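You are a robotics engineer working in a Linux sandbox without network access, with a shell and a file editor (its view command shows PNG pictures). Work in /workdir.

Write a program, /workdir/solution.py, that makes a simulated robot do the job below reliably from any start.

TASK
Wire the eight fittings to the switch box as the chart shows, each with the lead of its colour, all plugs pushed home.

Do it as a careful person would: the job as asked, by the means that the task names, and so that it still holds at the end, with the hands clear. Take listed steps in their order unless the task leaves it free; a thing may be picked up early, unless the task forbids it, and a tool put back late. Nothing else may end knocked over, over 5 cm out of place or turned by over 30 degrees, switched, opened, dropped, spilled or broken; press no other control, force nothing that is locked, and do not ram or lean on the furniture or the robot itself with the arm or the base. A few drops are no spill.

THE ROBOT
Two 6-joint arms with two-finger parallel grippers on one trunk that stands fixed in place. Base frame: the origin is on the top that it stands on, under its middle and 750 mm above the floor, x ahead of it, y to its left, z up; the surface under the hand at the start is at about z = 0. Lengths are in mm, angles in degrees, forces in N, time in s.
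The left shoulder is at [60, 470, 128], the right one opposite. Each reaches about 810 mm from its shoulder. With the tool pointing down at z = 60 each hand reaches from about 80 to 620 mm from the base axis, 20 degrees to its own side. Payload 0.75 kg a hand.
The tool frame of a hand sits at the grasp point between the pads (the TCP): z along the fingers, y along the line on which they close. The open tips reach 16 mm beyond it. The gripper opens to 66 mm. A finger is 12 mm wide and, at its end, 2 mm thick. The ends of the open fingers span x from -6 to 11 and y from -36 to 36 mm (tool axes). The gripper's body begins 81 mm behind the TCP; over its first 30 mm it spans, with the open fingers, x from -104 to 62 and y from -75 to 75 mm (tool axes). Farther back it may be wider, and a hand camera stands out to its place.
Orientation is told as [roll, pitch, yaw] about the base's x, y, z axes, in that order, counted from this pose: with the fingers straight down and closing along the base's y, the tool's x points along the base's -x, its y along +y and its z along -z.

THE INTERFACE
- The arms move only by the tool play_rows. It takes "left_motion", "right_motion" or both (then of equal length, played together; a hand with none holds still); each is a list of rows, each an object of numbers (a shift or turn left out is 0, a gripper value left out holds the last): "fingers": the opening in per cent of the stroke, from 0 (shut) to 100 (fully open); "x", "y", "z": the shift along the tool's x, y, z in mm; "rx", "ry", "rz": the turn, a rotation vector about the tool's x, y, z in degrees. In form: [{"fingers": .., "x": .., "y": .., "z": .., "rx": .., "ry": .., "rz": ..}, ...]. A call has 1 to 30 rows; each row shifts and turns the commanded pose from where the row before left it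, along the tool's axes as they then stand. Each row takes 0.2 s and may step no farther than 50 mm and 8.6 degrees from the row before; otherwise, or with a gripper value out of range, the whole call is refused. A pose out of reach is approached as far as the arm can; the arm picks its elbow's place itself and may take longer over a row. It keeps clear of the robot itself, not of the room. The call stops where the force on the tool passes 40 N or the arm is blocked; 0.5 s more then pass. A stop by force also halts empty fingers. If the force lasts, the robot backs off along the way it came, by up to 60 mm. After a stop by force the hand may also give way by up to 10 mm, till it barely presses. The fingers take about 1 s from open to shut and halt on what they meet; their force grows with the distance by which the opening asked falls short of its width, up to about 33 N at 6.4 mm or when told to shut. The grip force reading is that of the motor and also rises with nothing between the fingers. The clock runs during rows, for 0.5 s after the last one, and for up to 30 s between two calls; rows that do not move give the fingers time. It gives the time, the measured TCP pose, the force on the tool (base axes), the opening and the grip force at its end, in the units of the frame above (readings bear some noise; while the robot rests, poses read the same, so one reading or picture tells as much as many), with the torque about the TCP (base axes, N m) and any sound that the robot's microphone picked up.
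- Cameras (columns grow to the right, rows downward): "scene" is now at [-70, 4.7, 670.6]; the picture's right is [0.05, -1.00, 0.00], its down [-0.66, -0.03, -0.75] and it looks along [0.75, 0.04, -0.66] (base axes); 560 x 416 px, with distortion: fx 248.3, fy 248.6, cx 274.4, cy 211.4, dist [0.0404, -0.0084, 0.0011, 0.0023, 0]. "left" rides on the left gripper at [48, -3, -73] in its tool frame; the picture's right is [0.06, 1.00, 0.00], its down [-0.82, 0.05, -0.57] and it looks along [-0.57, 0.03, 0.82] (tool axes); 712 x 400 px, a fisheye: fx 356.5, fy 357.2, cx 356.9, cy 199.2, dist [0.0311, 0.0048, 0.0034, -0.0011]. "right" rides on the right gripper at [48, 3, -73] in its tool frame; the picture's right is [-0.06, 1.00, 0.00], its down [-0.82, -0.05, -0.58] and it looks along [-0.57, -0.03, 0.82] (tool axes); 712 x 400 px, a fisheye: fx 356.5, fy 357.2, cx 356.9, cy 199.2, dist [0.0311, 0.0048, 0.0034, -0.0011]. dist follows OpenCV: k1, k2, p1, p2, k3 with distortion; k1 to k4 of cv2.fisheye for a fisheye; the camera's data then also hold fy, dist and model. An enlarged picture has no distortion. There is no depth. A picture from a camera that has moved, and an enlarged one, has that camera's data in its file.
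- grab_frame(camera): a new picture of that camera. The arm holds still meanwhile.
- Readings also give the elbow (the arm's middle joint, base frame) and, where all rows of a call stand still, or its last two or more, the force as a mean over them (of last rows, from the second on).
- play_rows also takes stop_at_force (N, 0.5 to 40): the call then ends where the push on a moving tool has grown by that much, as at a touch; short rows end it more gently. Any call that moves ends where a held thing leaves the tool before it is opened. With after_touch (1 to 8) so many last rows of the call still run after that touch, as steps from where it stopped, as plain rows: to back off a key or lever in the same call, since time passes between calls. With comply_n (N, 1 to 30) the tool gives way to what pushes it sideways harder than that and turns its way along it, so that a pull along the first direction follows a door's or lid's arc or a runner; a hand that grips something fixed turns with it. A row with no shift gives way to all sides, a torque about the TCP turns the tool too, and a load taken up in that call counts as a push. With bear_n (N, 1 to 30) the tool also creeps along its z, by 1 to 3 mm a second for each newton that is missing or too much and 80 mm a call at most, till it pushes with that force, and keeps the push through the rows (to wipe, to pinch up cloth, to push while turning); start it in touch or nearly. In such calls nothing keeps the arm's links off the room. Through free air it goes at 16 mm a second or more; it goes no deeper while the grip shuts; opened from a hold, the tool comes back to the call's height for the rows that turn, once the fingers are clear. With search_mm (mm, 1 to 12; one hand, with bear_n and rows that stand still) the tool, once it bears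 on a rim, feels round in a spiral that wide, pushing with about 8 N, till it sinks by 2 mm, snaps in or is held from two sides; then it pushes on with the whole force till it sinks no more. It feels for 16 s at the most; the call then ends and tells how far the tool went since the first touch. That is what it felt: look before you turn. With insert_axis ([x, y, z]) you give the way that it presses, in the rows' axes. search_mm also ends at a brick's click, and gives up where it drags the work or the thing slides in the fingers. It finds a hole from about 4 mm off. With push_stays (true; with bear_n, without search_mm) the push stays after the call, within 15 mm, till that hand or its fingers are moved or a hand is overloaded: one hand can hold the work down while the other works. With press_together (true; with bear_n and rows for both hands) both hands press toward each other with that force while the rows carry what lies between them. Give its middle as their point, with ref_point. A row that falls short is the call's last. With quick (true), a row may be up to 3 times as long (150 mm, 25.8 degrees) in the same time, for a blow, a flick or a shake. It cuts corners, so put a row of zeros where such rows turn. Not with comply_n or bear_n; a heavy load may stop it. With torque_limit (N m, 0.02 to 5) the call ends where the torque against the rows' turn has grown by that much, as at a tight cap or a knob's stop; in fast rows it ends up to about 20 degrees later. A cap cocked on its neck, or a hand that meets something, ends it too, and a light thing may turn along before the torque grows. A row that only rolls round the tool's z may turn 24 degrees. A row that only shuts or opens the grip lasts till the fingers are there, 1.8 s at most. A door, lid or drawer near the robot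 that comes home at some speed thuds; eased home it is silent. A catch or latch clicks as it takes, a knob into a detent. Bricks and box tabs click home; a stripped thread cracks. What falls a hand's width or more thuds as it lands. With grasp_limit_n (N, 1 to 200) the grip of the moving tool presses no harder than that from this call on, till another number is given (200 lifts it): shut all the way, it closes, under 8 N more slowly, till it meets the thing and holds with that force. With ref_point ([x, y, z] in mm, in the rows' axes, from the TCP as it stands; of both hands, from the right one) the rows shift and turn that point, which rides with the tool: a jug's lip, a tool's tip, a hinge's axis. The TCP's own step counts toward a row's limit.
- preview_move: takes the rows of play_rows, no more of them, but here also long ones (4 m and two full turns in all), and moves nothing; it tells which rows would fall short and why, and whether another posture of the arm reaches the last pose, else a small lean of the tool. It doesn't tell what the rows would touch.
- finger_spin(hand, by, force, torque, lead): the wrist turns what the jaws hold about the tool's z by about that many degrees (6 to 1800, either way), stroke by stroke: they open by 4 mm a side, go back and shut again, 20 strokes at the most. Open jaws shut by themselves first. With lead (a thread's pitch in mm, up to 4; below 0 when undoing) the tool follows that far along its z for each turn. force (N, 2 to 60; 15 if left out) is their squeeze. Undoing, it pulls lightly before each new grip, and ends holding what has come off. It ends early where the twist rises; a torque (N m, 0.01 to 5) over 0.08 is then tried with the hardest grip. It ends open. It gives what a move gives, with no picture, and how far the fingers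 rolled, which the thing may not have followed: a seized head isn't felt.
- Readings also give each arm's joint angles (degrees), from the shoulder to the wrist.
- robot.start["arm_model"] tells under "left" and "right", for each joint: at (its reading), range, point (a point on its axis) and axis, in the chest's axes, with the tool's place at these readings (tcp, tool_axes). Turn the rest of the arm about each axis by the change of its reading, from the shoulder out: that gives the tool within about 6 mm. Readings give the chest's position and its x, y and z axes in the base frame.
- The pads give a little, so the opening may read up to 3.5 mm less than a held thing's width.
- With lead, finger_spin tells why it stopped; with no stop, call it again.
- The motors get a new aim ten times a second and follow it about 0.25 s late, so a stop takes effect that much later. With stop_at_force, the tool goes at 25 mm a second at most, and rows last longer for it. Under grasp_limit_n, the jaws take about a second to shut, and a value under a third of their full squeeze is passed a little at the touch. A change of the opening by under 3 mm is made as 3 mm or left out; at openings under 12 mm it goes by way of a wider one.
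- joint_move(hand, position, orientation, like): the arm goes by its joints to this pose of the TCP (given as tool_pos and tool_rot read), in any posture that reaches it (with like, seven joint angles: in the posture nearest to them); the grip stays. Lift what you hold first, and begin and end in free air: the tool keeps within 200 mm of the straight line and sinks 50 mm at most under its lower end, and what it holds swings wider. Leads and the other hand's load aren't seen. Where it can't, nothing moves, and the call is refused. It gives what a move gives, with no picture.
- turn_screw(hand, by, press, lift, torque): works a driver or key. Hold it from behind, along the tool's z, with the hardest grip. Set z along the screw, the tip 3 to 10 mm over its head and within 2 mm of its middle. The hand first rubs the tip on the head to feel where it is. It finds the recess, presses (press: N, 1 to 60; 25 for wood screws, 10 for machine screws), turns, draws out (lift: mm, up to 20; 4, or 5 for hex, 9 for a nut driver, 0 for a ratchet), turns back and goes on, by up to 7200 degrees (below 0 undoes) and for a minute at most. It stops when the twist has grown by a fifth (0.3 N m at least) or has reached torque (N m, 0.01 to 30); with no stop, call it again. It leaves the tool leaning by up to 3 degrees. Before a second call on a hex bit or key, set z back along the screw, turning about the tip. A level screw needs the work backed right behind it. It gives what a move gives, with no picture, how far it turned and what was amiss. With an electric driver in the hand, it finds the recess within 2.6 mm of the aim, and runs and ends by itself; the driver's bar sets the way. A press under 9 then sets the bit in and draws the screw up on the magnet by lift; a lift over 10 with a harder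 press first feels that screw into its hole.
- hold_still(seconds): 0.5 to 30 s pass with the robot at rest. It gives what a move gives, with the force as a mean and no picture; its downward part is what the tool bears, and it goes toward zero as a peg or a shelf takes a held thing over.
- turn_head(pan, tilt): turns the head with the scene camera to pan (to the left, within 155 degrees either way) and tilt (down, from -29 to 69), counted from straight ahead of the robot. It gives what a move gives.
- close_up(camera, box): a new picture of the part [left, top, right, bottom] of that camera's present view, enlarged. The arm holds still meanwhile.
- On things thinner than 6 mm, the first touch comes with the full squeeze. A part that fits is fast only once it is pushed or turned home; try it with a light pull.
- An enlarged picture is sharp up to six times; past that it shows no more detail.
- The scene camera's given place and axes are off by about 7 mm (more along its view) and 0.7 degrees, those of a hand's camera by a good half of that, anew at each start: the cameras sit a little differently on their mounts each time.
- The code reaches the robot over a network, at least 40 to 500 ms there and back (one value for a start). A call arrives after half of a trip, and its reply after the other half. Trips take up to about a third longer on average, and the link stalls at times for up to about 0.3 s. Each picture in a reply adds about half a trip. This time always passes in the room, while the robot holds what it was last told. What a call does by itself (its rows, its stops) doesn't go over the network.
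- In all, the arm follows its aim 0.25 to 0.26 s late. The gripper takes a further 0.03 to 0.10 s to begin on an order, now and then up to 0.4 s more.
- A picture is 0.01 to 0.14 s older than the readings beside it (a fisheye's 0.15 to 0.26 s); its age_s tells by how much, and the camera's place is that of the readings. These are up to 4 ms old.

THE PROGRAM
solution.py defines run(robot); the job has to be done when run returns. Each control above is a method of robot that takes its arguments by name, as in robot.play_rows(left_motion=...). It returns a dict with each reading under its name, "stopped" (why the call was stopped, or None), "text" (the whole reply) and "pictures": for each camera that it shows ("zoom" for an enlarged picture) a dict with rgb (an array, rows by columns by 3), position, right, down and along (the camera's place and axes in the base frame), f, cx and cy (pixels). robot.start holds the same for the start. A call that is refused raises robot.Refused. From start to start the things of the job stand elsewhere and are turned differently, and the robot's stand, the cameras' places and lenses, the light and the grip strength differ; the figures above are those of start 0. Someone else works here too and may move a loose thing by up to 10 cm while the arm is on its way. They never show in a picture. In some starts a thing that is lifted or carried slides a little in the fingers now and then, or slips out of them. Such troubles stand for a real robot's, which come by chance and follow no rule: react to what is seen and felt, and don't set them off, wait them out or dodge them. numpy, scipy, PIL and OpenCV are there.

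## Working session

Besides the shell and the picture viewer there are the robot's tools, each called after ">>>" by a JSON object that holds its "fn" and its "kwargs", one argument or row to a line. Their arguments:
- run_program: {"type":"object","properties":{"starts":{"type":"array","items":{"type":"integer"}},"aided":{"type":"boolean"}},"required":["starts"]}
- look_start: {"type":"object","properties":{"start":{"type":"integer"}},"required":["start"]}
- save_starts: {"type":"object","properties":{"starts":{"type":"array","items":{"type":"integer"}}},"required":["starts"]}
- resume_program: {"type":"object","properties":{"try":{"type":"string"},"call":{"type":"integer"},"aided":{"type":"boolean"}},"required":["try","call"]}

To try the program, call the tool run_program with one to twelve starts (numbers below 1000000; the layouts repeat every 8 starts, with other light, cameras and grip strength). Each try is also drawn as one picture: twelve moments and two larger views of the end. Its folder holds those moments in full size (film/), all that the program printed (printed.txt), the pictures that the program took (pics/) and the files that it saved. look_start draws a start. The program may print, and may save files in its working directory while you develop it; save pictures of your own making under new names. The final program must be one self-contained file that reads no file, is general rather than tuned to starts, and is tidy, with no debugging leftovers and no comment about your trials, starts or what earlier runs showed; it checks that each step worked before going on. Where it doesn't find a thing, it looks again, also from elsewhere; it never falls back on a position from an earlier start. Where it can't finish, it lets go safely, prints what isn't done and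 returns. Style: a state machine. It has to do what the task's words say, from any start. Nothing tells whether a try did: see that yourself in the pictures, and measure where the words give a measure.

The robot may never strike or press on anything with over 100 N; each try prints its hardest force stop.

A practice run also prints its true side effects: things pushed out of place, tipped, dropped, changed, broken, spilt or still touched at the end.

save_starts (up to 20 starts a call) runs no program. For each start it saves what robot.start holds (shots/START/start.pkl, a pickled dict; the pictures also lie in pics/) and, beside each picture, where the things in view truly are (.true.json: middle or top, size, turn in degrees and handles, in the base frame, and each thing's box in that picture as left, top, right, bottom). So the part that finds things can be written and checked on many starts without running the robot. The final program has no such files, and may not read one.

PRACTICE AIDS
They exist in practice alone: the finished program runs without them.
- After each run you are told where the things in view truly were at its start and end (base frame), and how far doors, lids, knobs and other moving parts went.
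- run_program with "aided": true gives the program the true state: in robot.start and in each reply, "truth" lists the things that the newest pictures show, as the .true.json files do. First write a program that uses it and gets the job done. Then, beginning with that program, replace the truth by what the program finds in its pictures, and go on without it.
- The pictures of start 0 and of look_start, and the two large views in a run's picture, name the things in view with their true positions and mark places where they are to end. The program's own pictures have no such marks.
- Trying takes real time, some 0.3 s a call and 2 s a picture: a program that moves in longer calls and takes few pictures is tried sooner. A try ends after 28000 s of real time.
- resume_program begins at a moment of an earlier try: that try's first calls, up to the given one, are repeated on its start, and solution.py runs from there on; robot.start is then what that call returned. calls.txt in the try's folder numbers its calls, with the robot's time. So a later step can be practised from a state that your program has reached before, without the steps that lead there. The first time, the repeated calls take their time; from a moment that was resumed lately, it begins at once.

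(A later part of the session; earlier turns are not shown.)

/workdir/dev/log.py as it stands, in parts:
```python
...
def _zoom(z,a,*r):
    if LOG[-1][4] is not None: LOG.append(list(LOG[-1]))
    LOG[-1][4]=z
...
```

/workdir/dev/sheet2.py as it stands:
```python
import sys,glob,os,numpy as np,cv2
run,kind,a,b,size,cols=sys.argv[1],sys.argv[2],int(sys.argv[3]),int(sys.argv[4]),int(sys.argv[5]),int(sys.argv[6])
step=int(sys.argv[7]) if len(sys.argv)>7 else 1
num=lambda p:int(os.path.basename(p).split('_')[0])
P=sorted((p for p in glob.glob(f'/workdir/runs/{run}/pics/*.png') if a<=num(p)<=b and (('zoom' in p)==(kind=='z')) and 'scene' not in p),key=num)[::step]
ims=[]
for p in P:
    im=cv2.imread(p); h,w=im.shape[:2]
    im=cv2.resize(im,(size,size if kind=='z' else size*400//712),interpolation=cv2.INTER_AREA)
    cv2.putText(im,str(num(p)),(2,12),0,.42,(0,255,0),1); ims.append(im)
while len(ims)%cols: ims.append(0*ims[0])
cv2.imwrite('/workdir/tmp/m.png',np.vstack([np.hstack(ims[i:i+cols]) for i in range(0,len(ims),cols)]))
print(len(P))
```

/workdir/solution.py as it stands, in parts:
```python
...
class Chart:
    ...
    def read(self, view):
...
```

View /workdir/tmp/c.png

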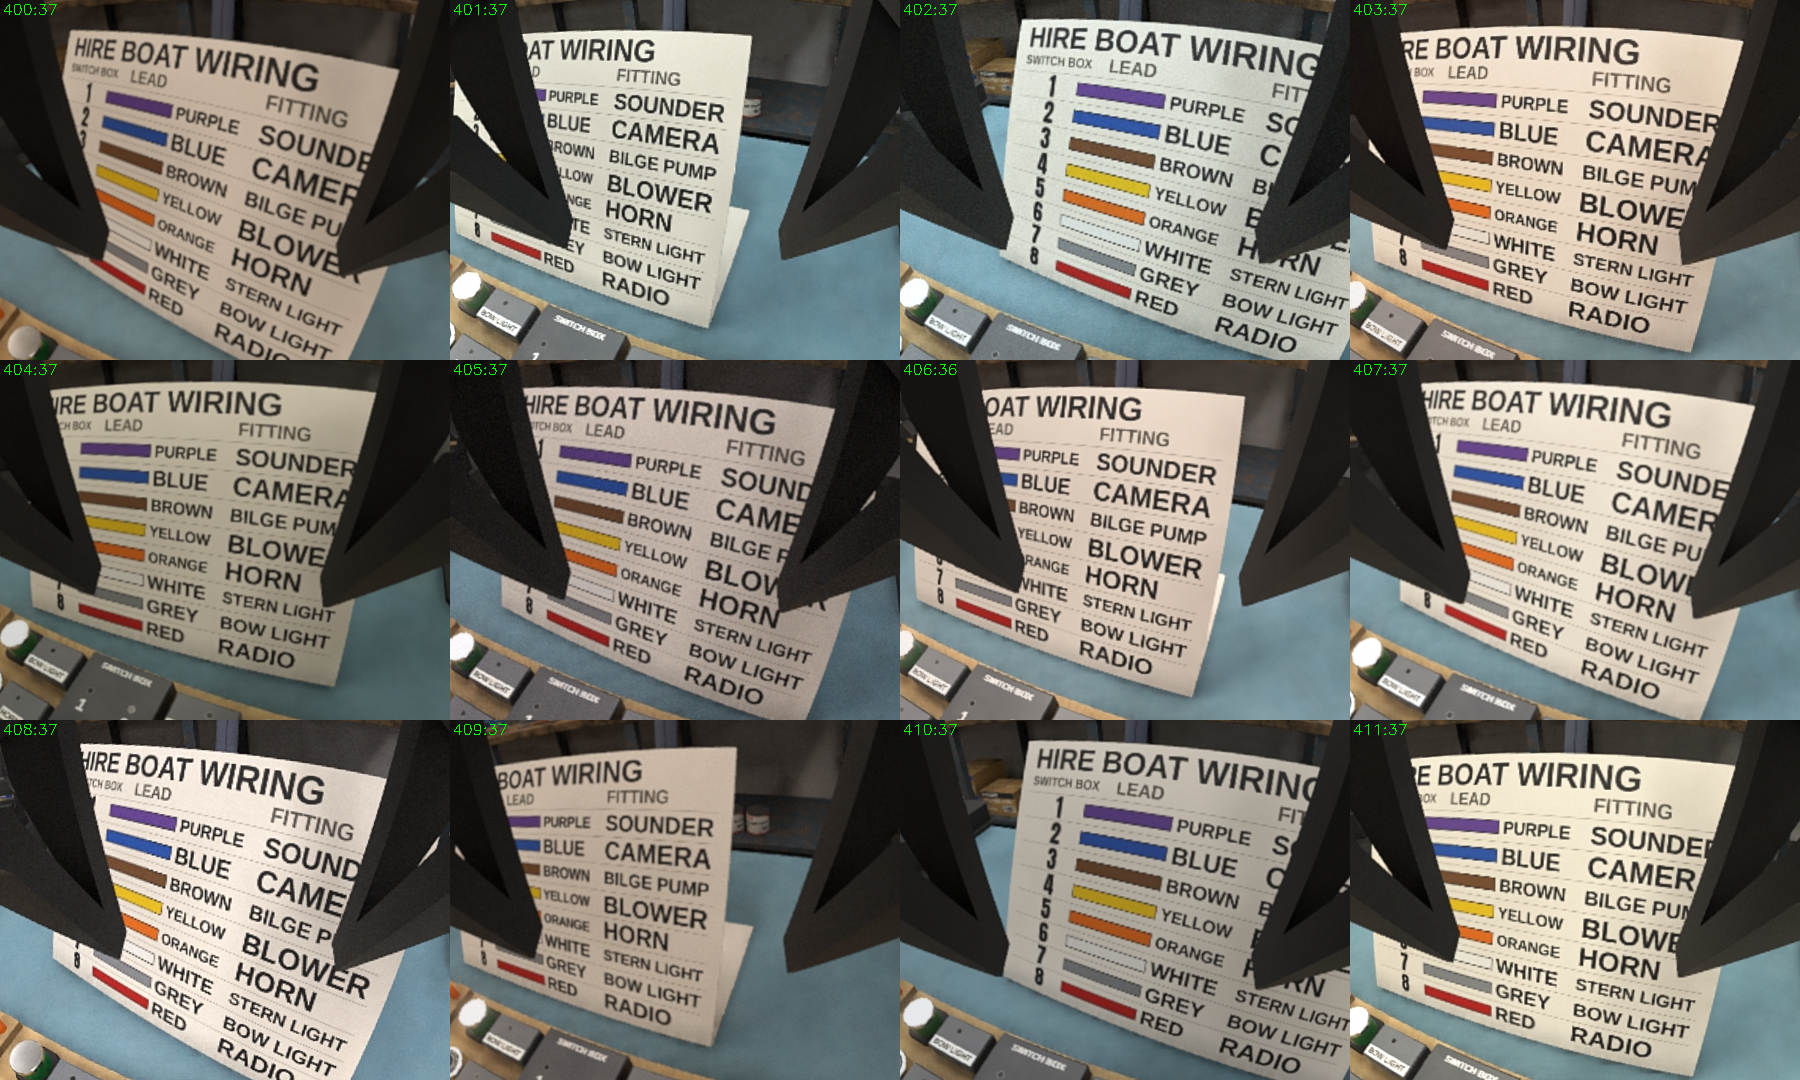

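View /workdir/tmp/m.png

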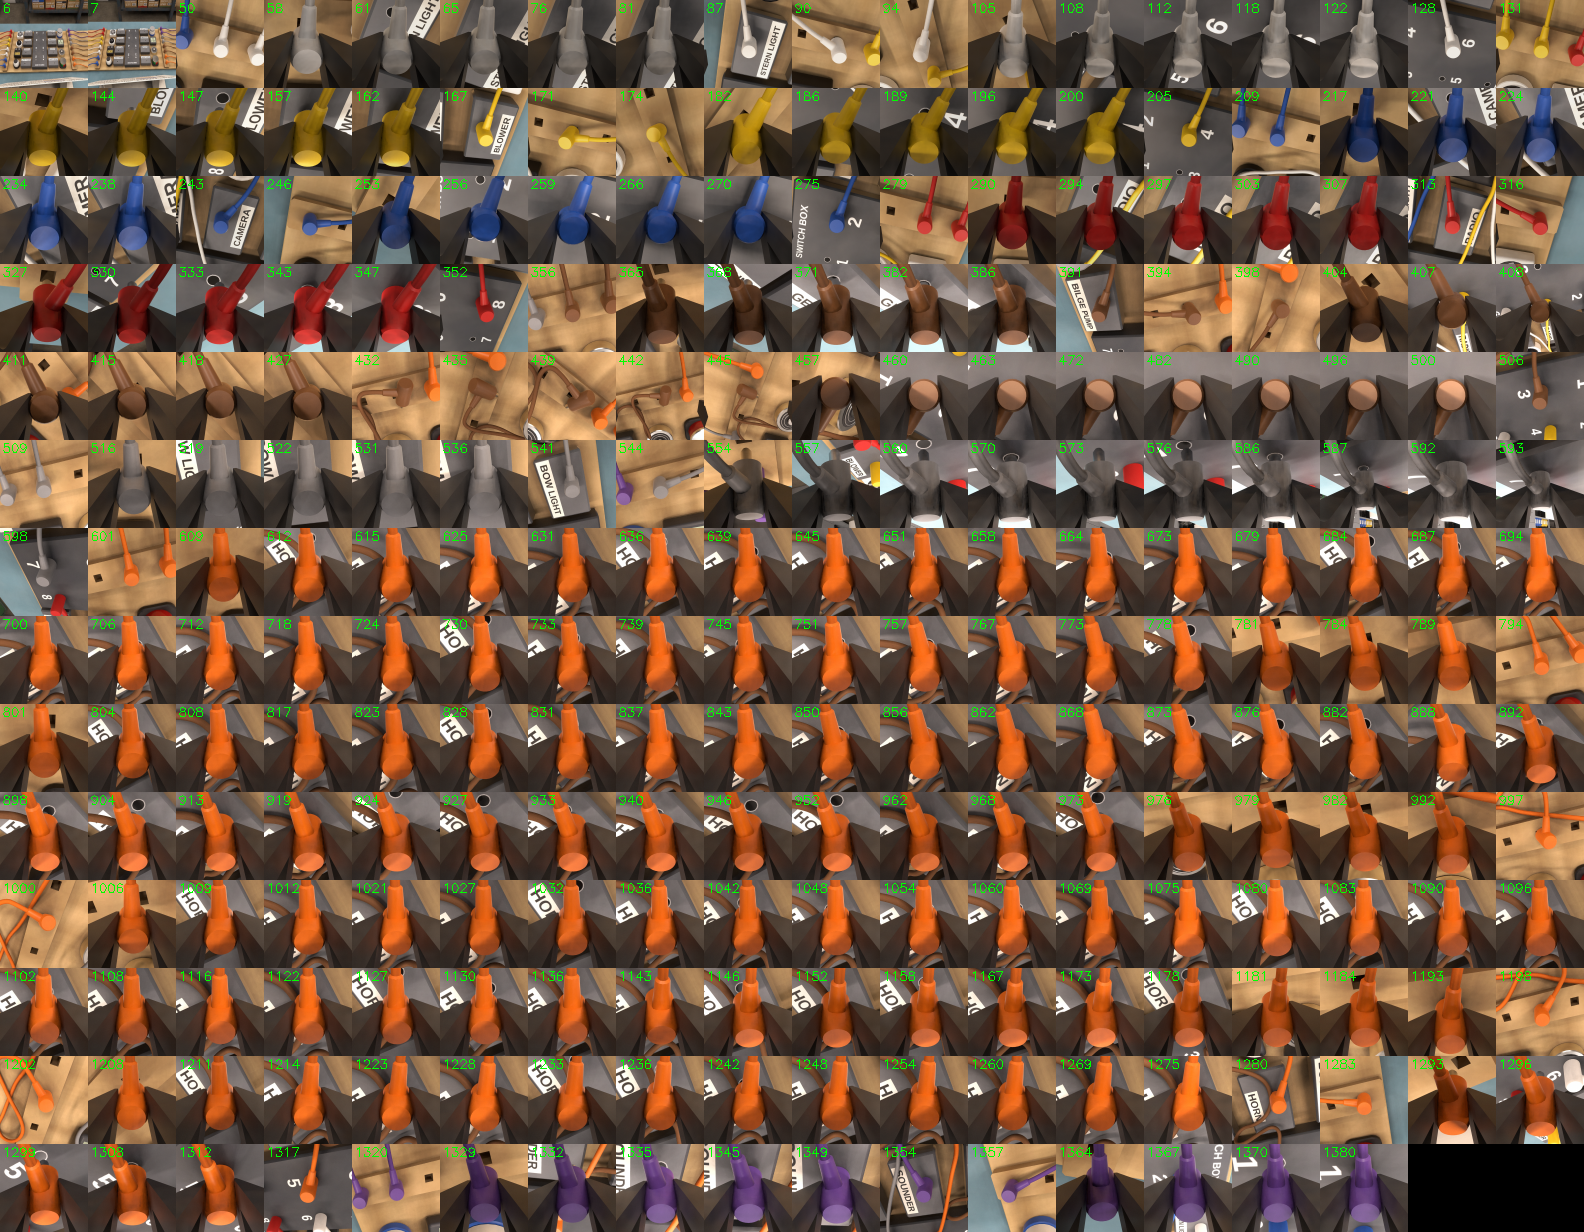

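```bash
cd /workdir; python3 dev/sheet2.py 030_start403 z 610 700 300 5 1; cp tmp/m.png tmp/m1.png;  python3 dev/sheet2.py 030_start403 v 610 640 712 2 1; sed -n '580,620p' runs/030_start403/calls.txt | tr '\n' ';'
```

```text
16
6
580 858.8 s play_rows;581 860.2 s play_rows;582 860.4 s grab_frame;583 860.6 s close_up;584 862.5 s play_rows;585 862.6 s grab_frame;586 862.9 s close_up;587 865.7 s play_rows;588 868.1 s play_rows;589 869.7 s play_rows;590 871.5 s play_rows;591 871.6 s grab_frame;592 871.9 s close_up;593 874.7 s play_rows;594 877.1 s play_rows;595 878.7 s play_rows;596 880.5 s play_rows;597 880.6 s grab_frame;598 880.9 s close_up;599 883.7 s play_rows;600 886.1 s play_rows;601 887.7 s play_rows;602 889.5 s play_rows;603 889.6 s grab_frame;604 889.9 s close_up;605 892.7 s play_rows;606 895.1 s play_rows;607 896.7 s play_rows;608 898.5 s play_rows;609 898.6 s grab_frame;610 898.9 s close_up;611 900.7 s play_rows;612 902.1 s play_rows;613 903.6 s play_rows;614 905.0 s play_rows;615 906.4 s play_rows;616 908.8 s play_rows;617 911.6 s play_rows;618 911.7 s grab_frame;619 911.9 s close_up;620 915.2 s play_rows;
```

View /workdir/tmp/m1.png

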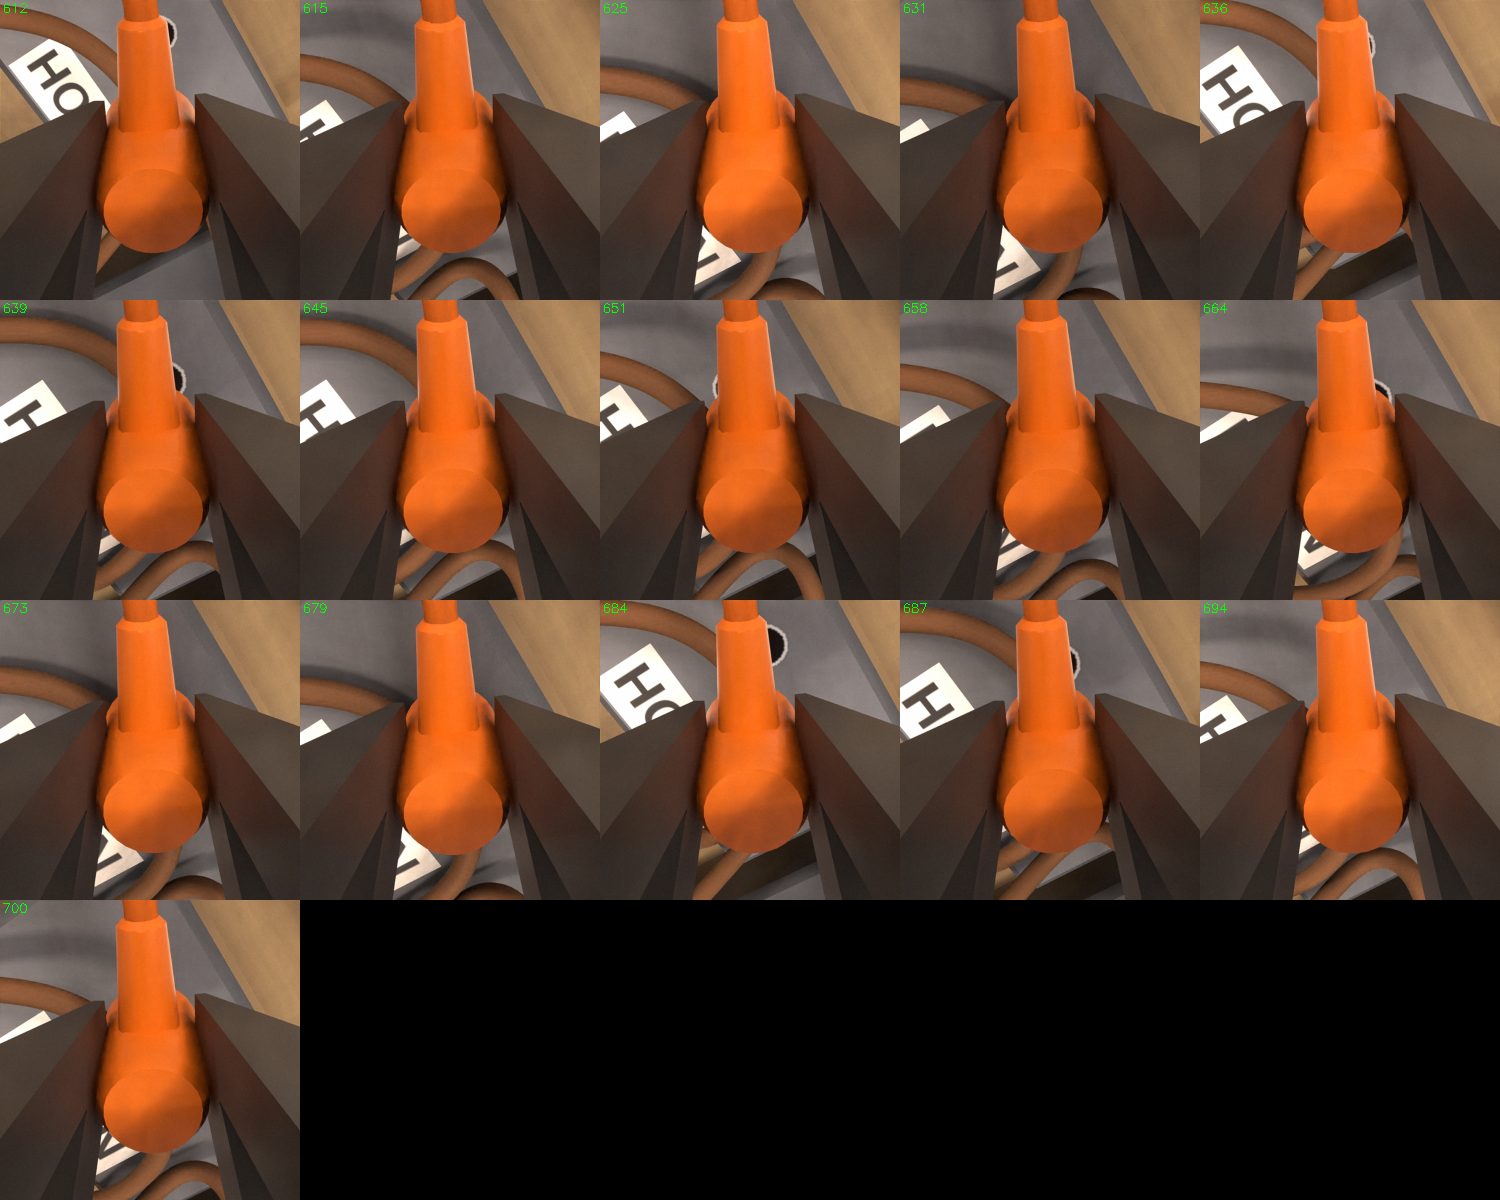

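View /workdir/tmp/m.png

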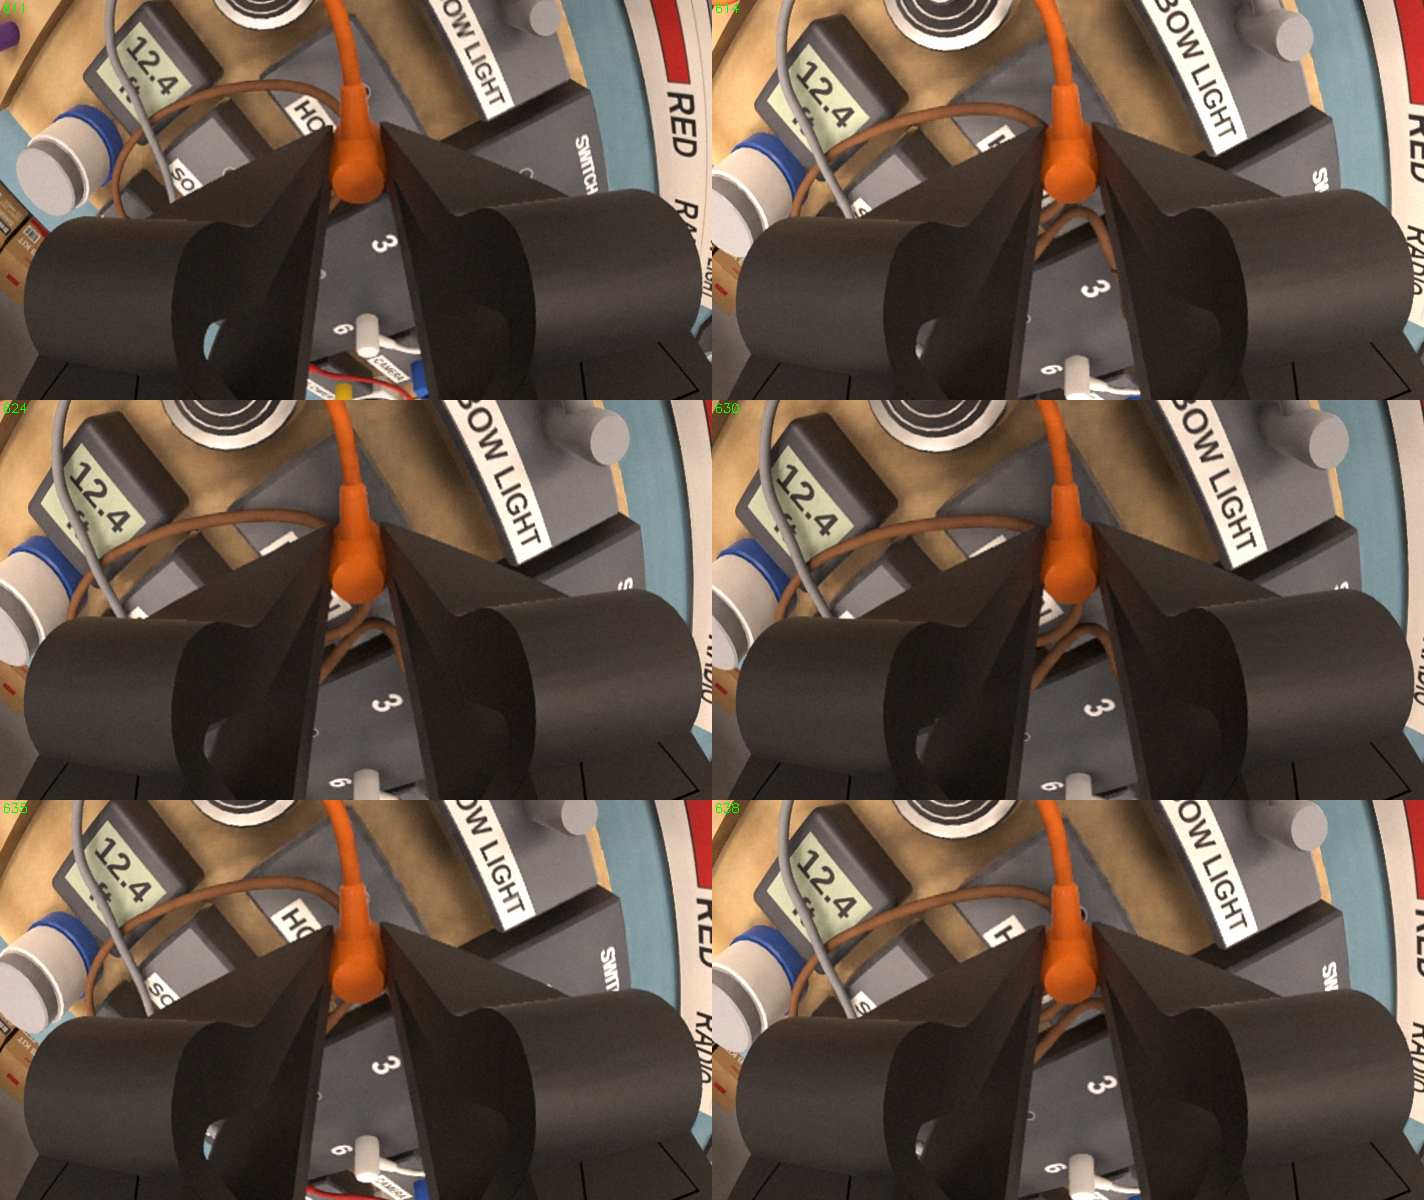

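```bash
cd /workdir; python3 dev/sheet2.py 030_start402 z 340 745 110 14 1; cp tmp/m.png tmp/m1.png; python3 dev/sheet2.py 030_start408 z 270 900 110 14 1; cp tmp/m.png tmp/m2.png; python3 dev/sheet2.py 030_start409 z 340 810 110 14 1; cp tmp/m.png tmp/m3.png
```

```text
84
120
93
```

View /workdir/tmp/m1.png

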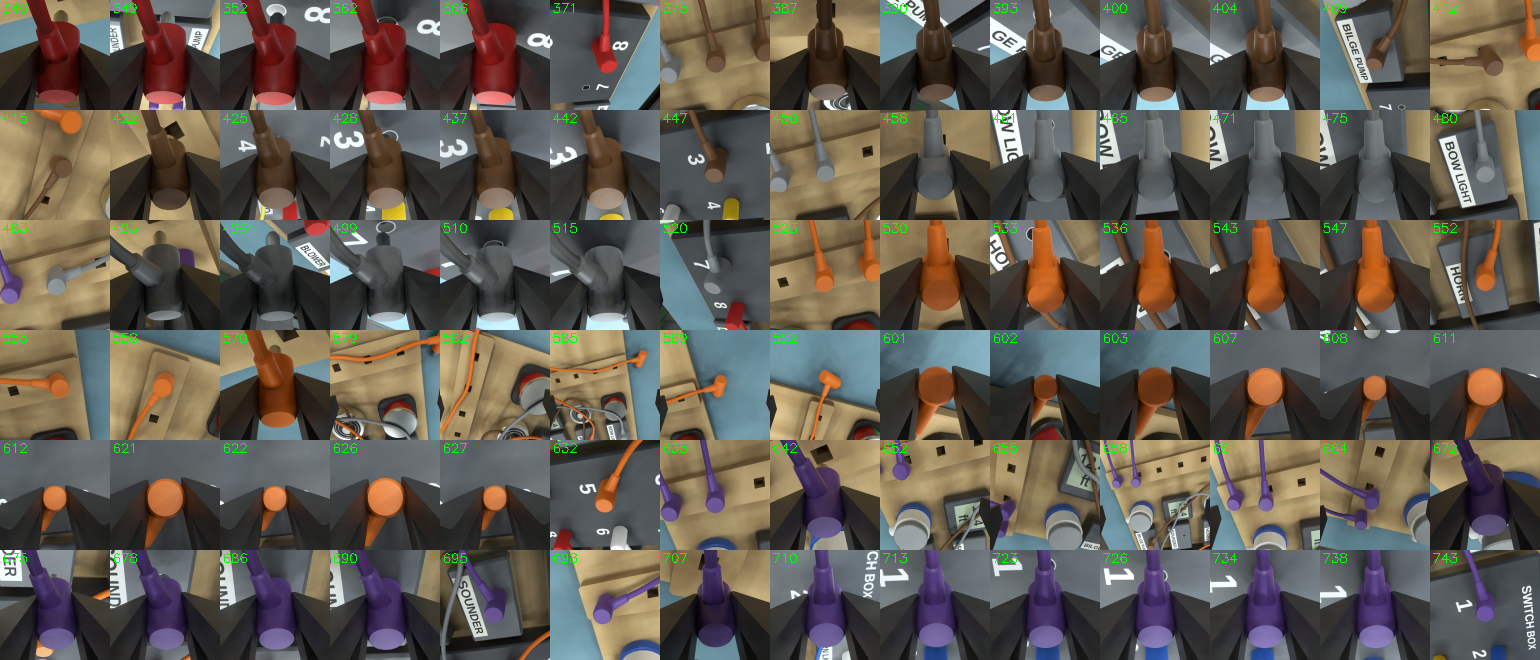

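View /workdir/tmp/m2.png

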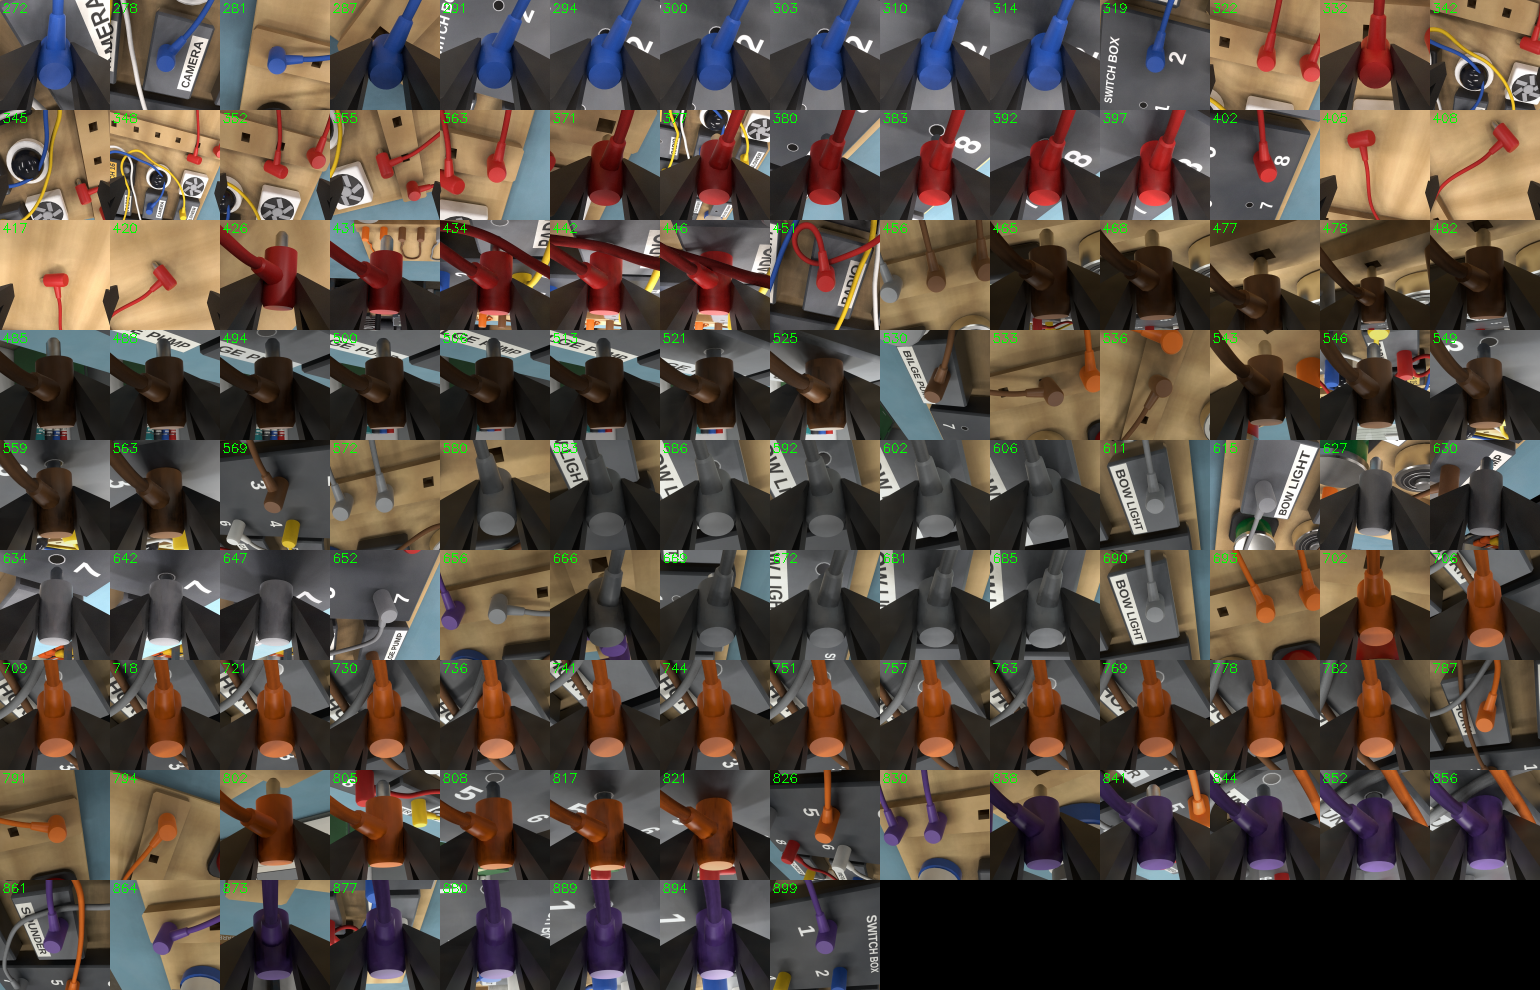

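View /workdir/tmp/m3.png

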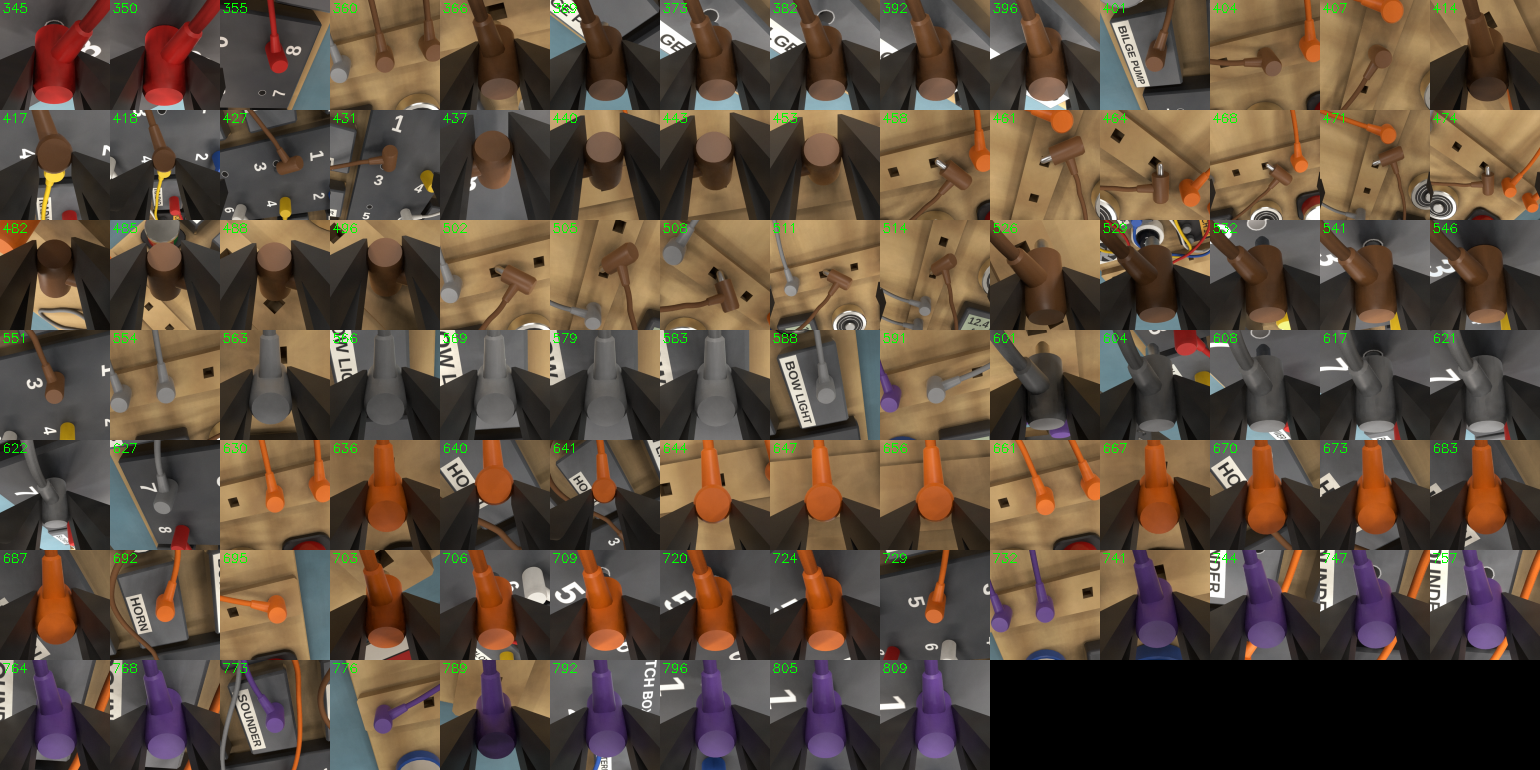

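```bash
cd /workdir; python3 - <<'E'
import glob,os,cv2,numpy as np
ims=[]
for k,ids in ((403,(403,406)),(409,(413,416)),(402,(421,424))):
    row=[]
    for i in ids:
        p=[p for p in glob.glob(f'/workdir/runs/030_start{k}/pics/{i:03d}_*.png')][0]
        im=cv2.imread(p); cv2.putText(im,f'{k}:{i}',(2,14),0,.5,(0,255,0),1); row.append(im)
    ims.append(np.hstack(row))
cv2.imwrite('/workdir/tmp/c.png',np.vstack(ims))
E
python3 dev/sheet2.py 030_start400 z 40 835 88 18 1; cp tmp/m.png tmp/m1.png
```

```text
143
```

View /workdir/tmp/c.png

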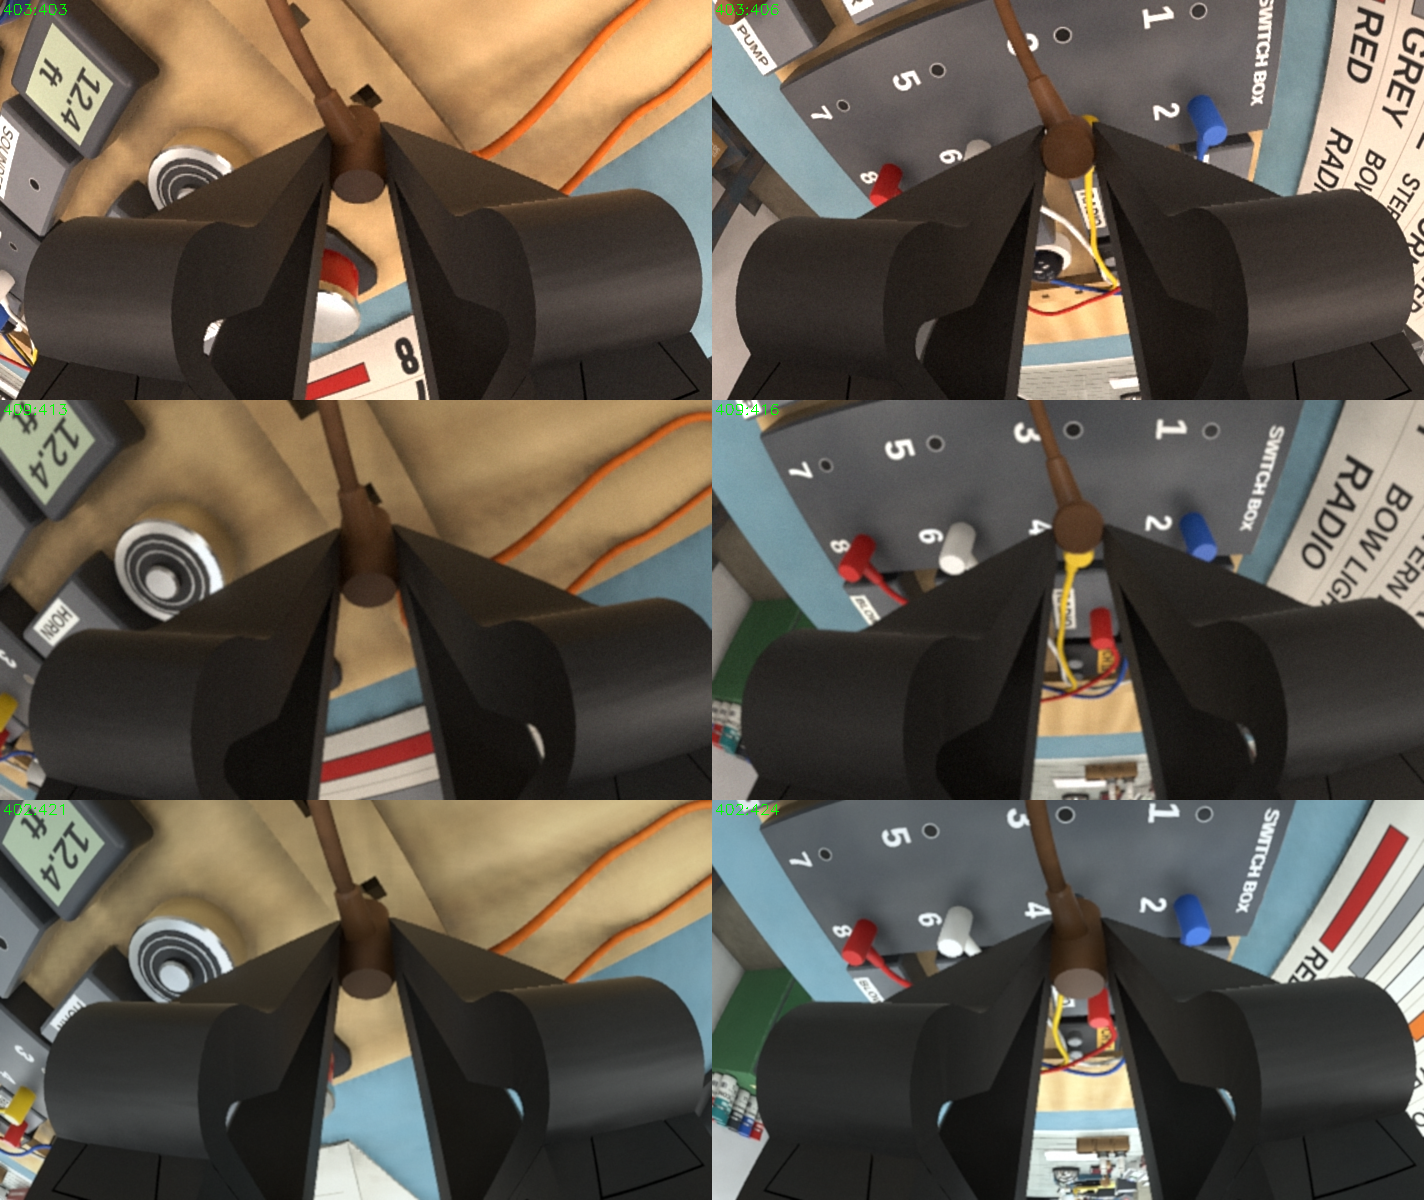

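View /workdir/tmp/m1.png

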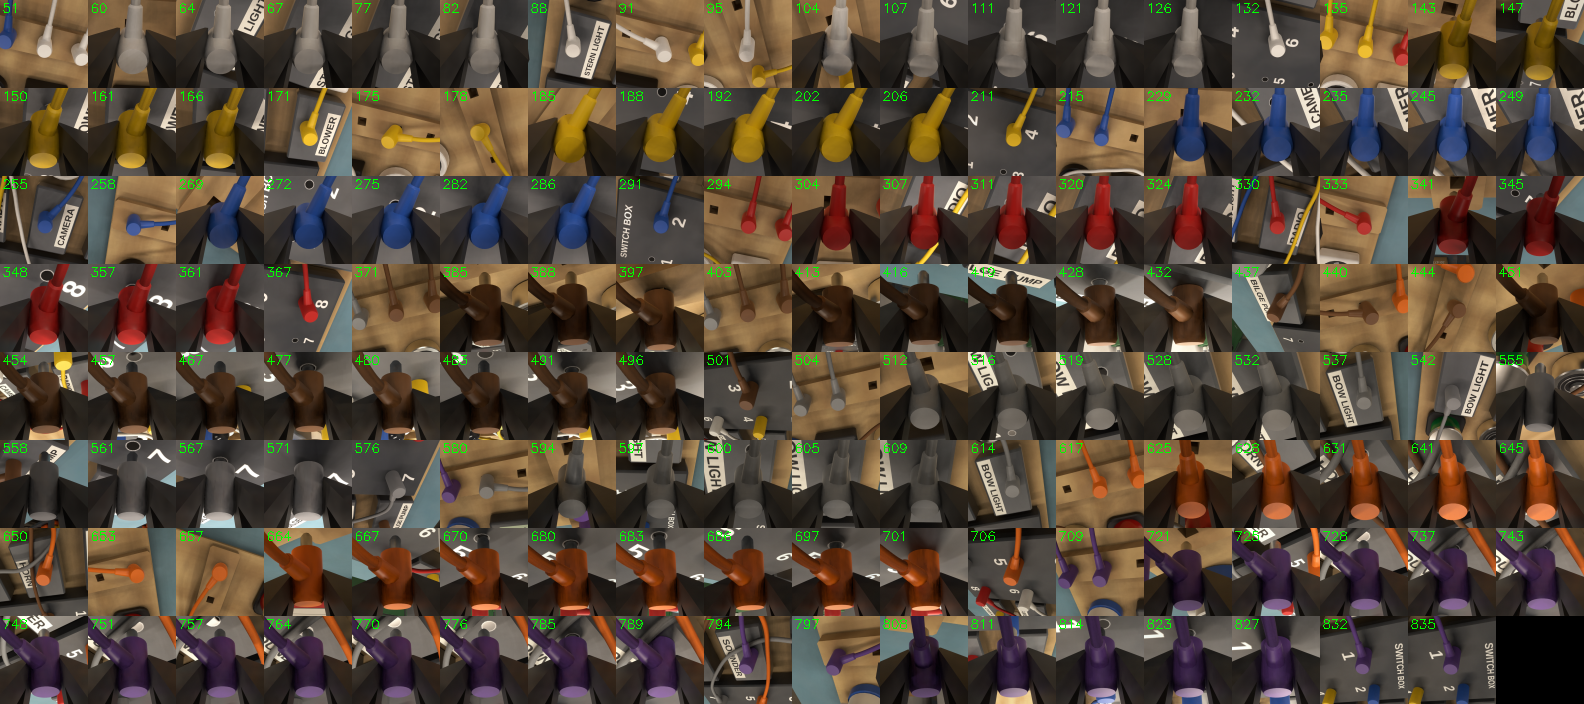

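```bash
cd /workdir; python3 - <<'E'
import glob,os,cv2,numpy as np
num=lambda p:int(os.path.basename(p).split('_')[0])
out=[]
for k in (401,404,405,406,407,410,411):
    P=sorted(glob.glob(f'/workdir/runs/030_start{k}/pics/*_zoom.png'),key=num)[2:-16]
    print(k,len(P))
    ims=[cv2.resize(cv2.imread(p),(52,52),interpolation=cv2.INTER_AREA) for p in P]
    cv2.putText(ims[0],str(k),(2,12),0,.45,(0,255,0),1)
    while len(ims)%34: ims.append(0*ims[1])
    out+=[np.hstack(ims[i:i+34]) for i in range(0,len(ims),34)]
cv2.imwrite('/workdir/tmp/m.png',np.vstack(out))
E
cmp solution.py runs/030_start411/solution.py && echo same; python3 - <<'E'
import ast,re
s=open('/workdir/solution.py').read(); t=ast.parse(s)
names=[n.name for n in ast.walk(t) if isinstance(n,(ast.FunctionDef,ast.ClassDef))]+[x.id for n in t.body if isinstance(n,ast.Assign) for tg in n.targets for x in ast.walk(tg) if isinstance(x,ast.Name)]
print('unused:',[n for n in names if len(re.findall(r'\b'+n+r'\b',s))<2])
print([l.strip() for l in s.splitlines() if 'print(' in l or l.startswith(('import','from'))])
E
```

```text
401 127
404 117
405 118
406 118
407 121
410 123
411 120
same
unused: ['to_angles', 'run', '__str__']
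['import copy', 'import itertools', 'import cv2', 'import numpy as np', 'from scipy.optimize import least_squares, linear_sum_assignment', 'from scipy.spatial.transform import Rotation as Rot', 'print("not done: no lead is wired")', 'print(f"not done: {plug} is not home")', 'print(f"{state.__name__}: {trouble}")']
```

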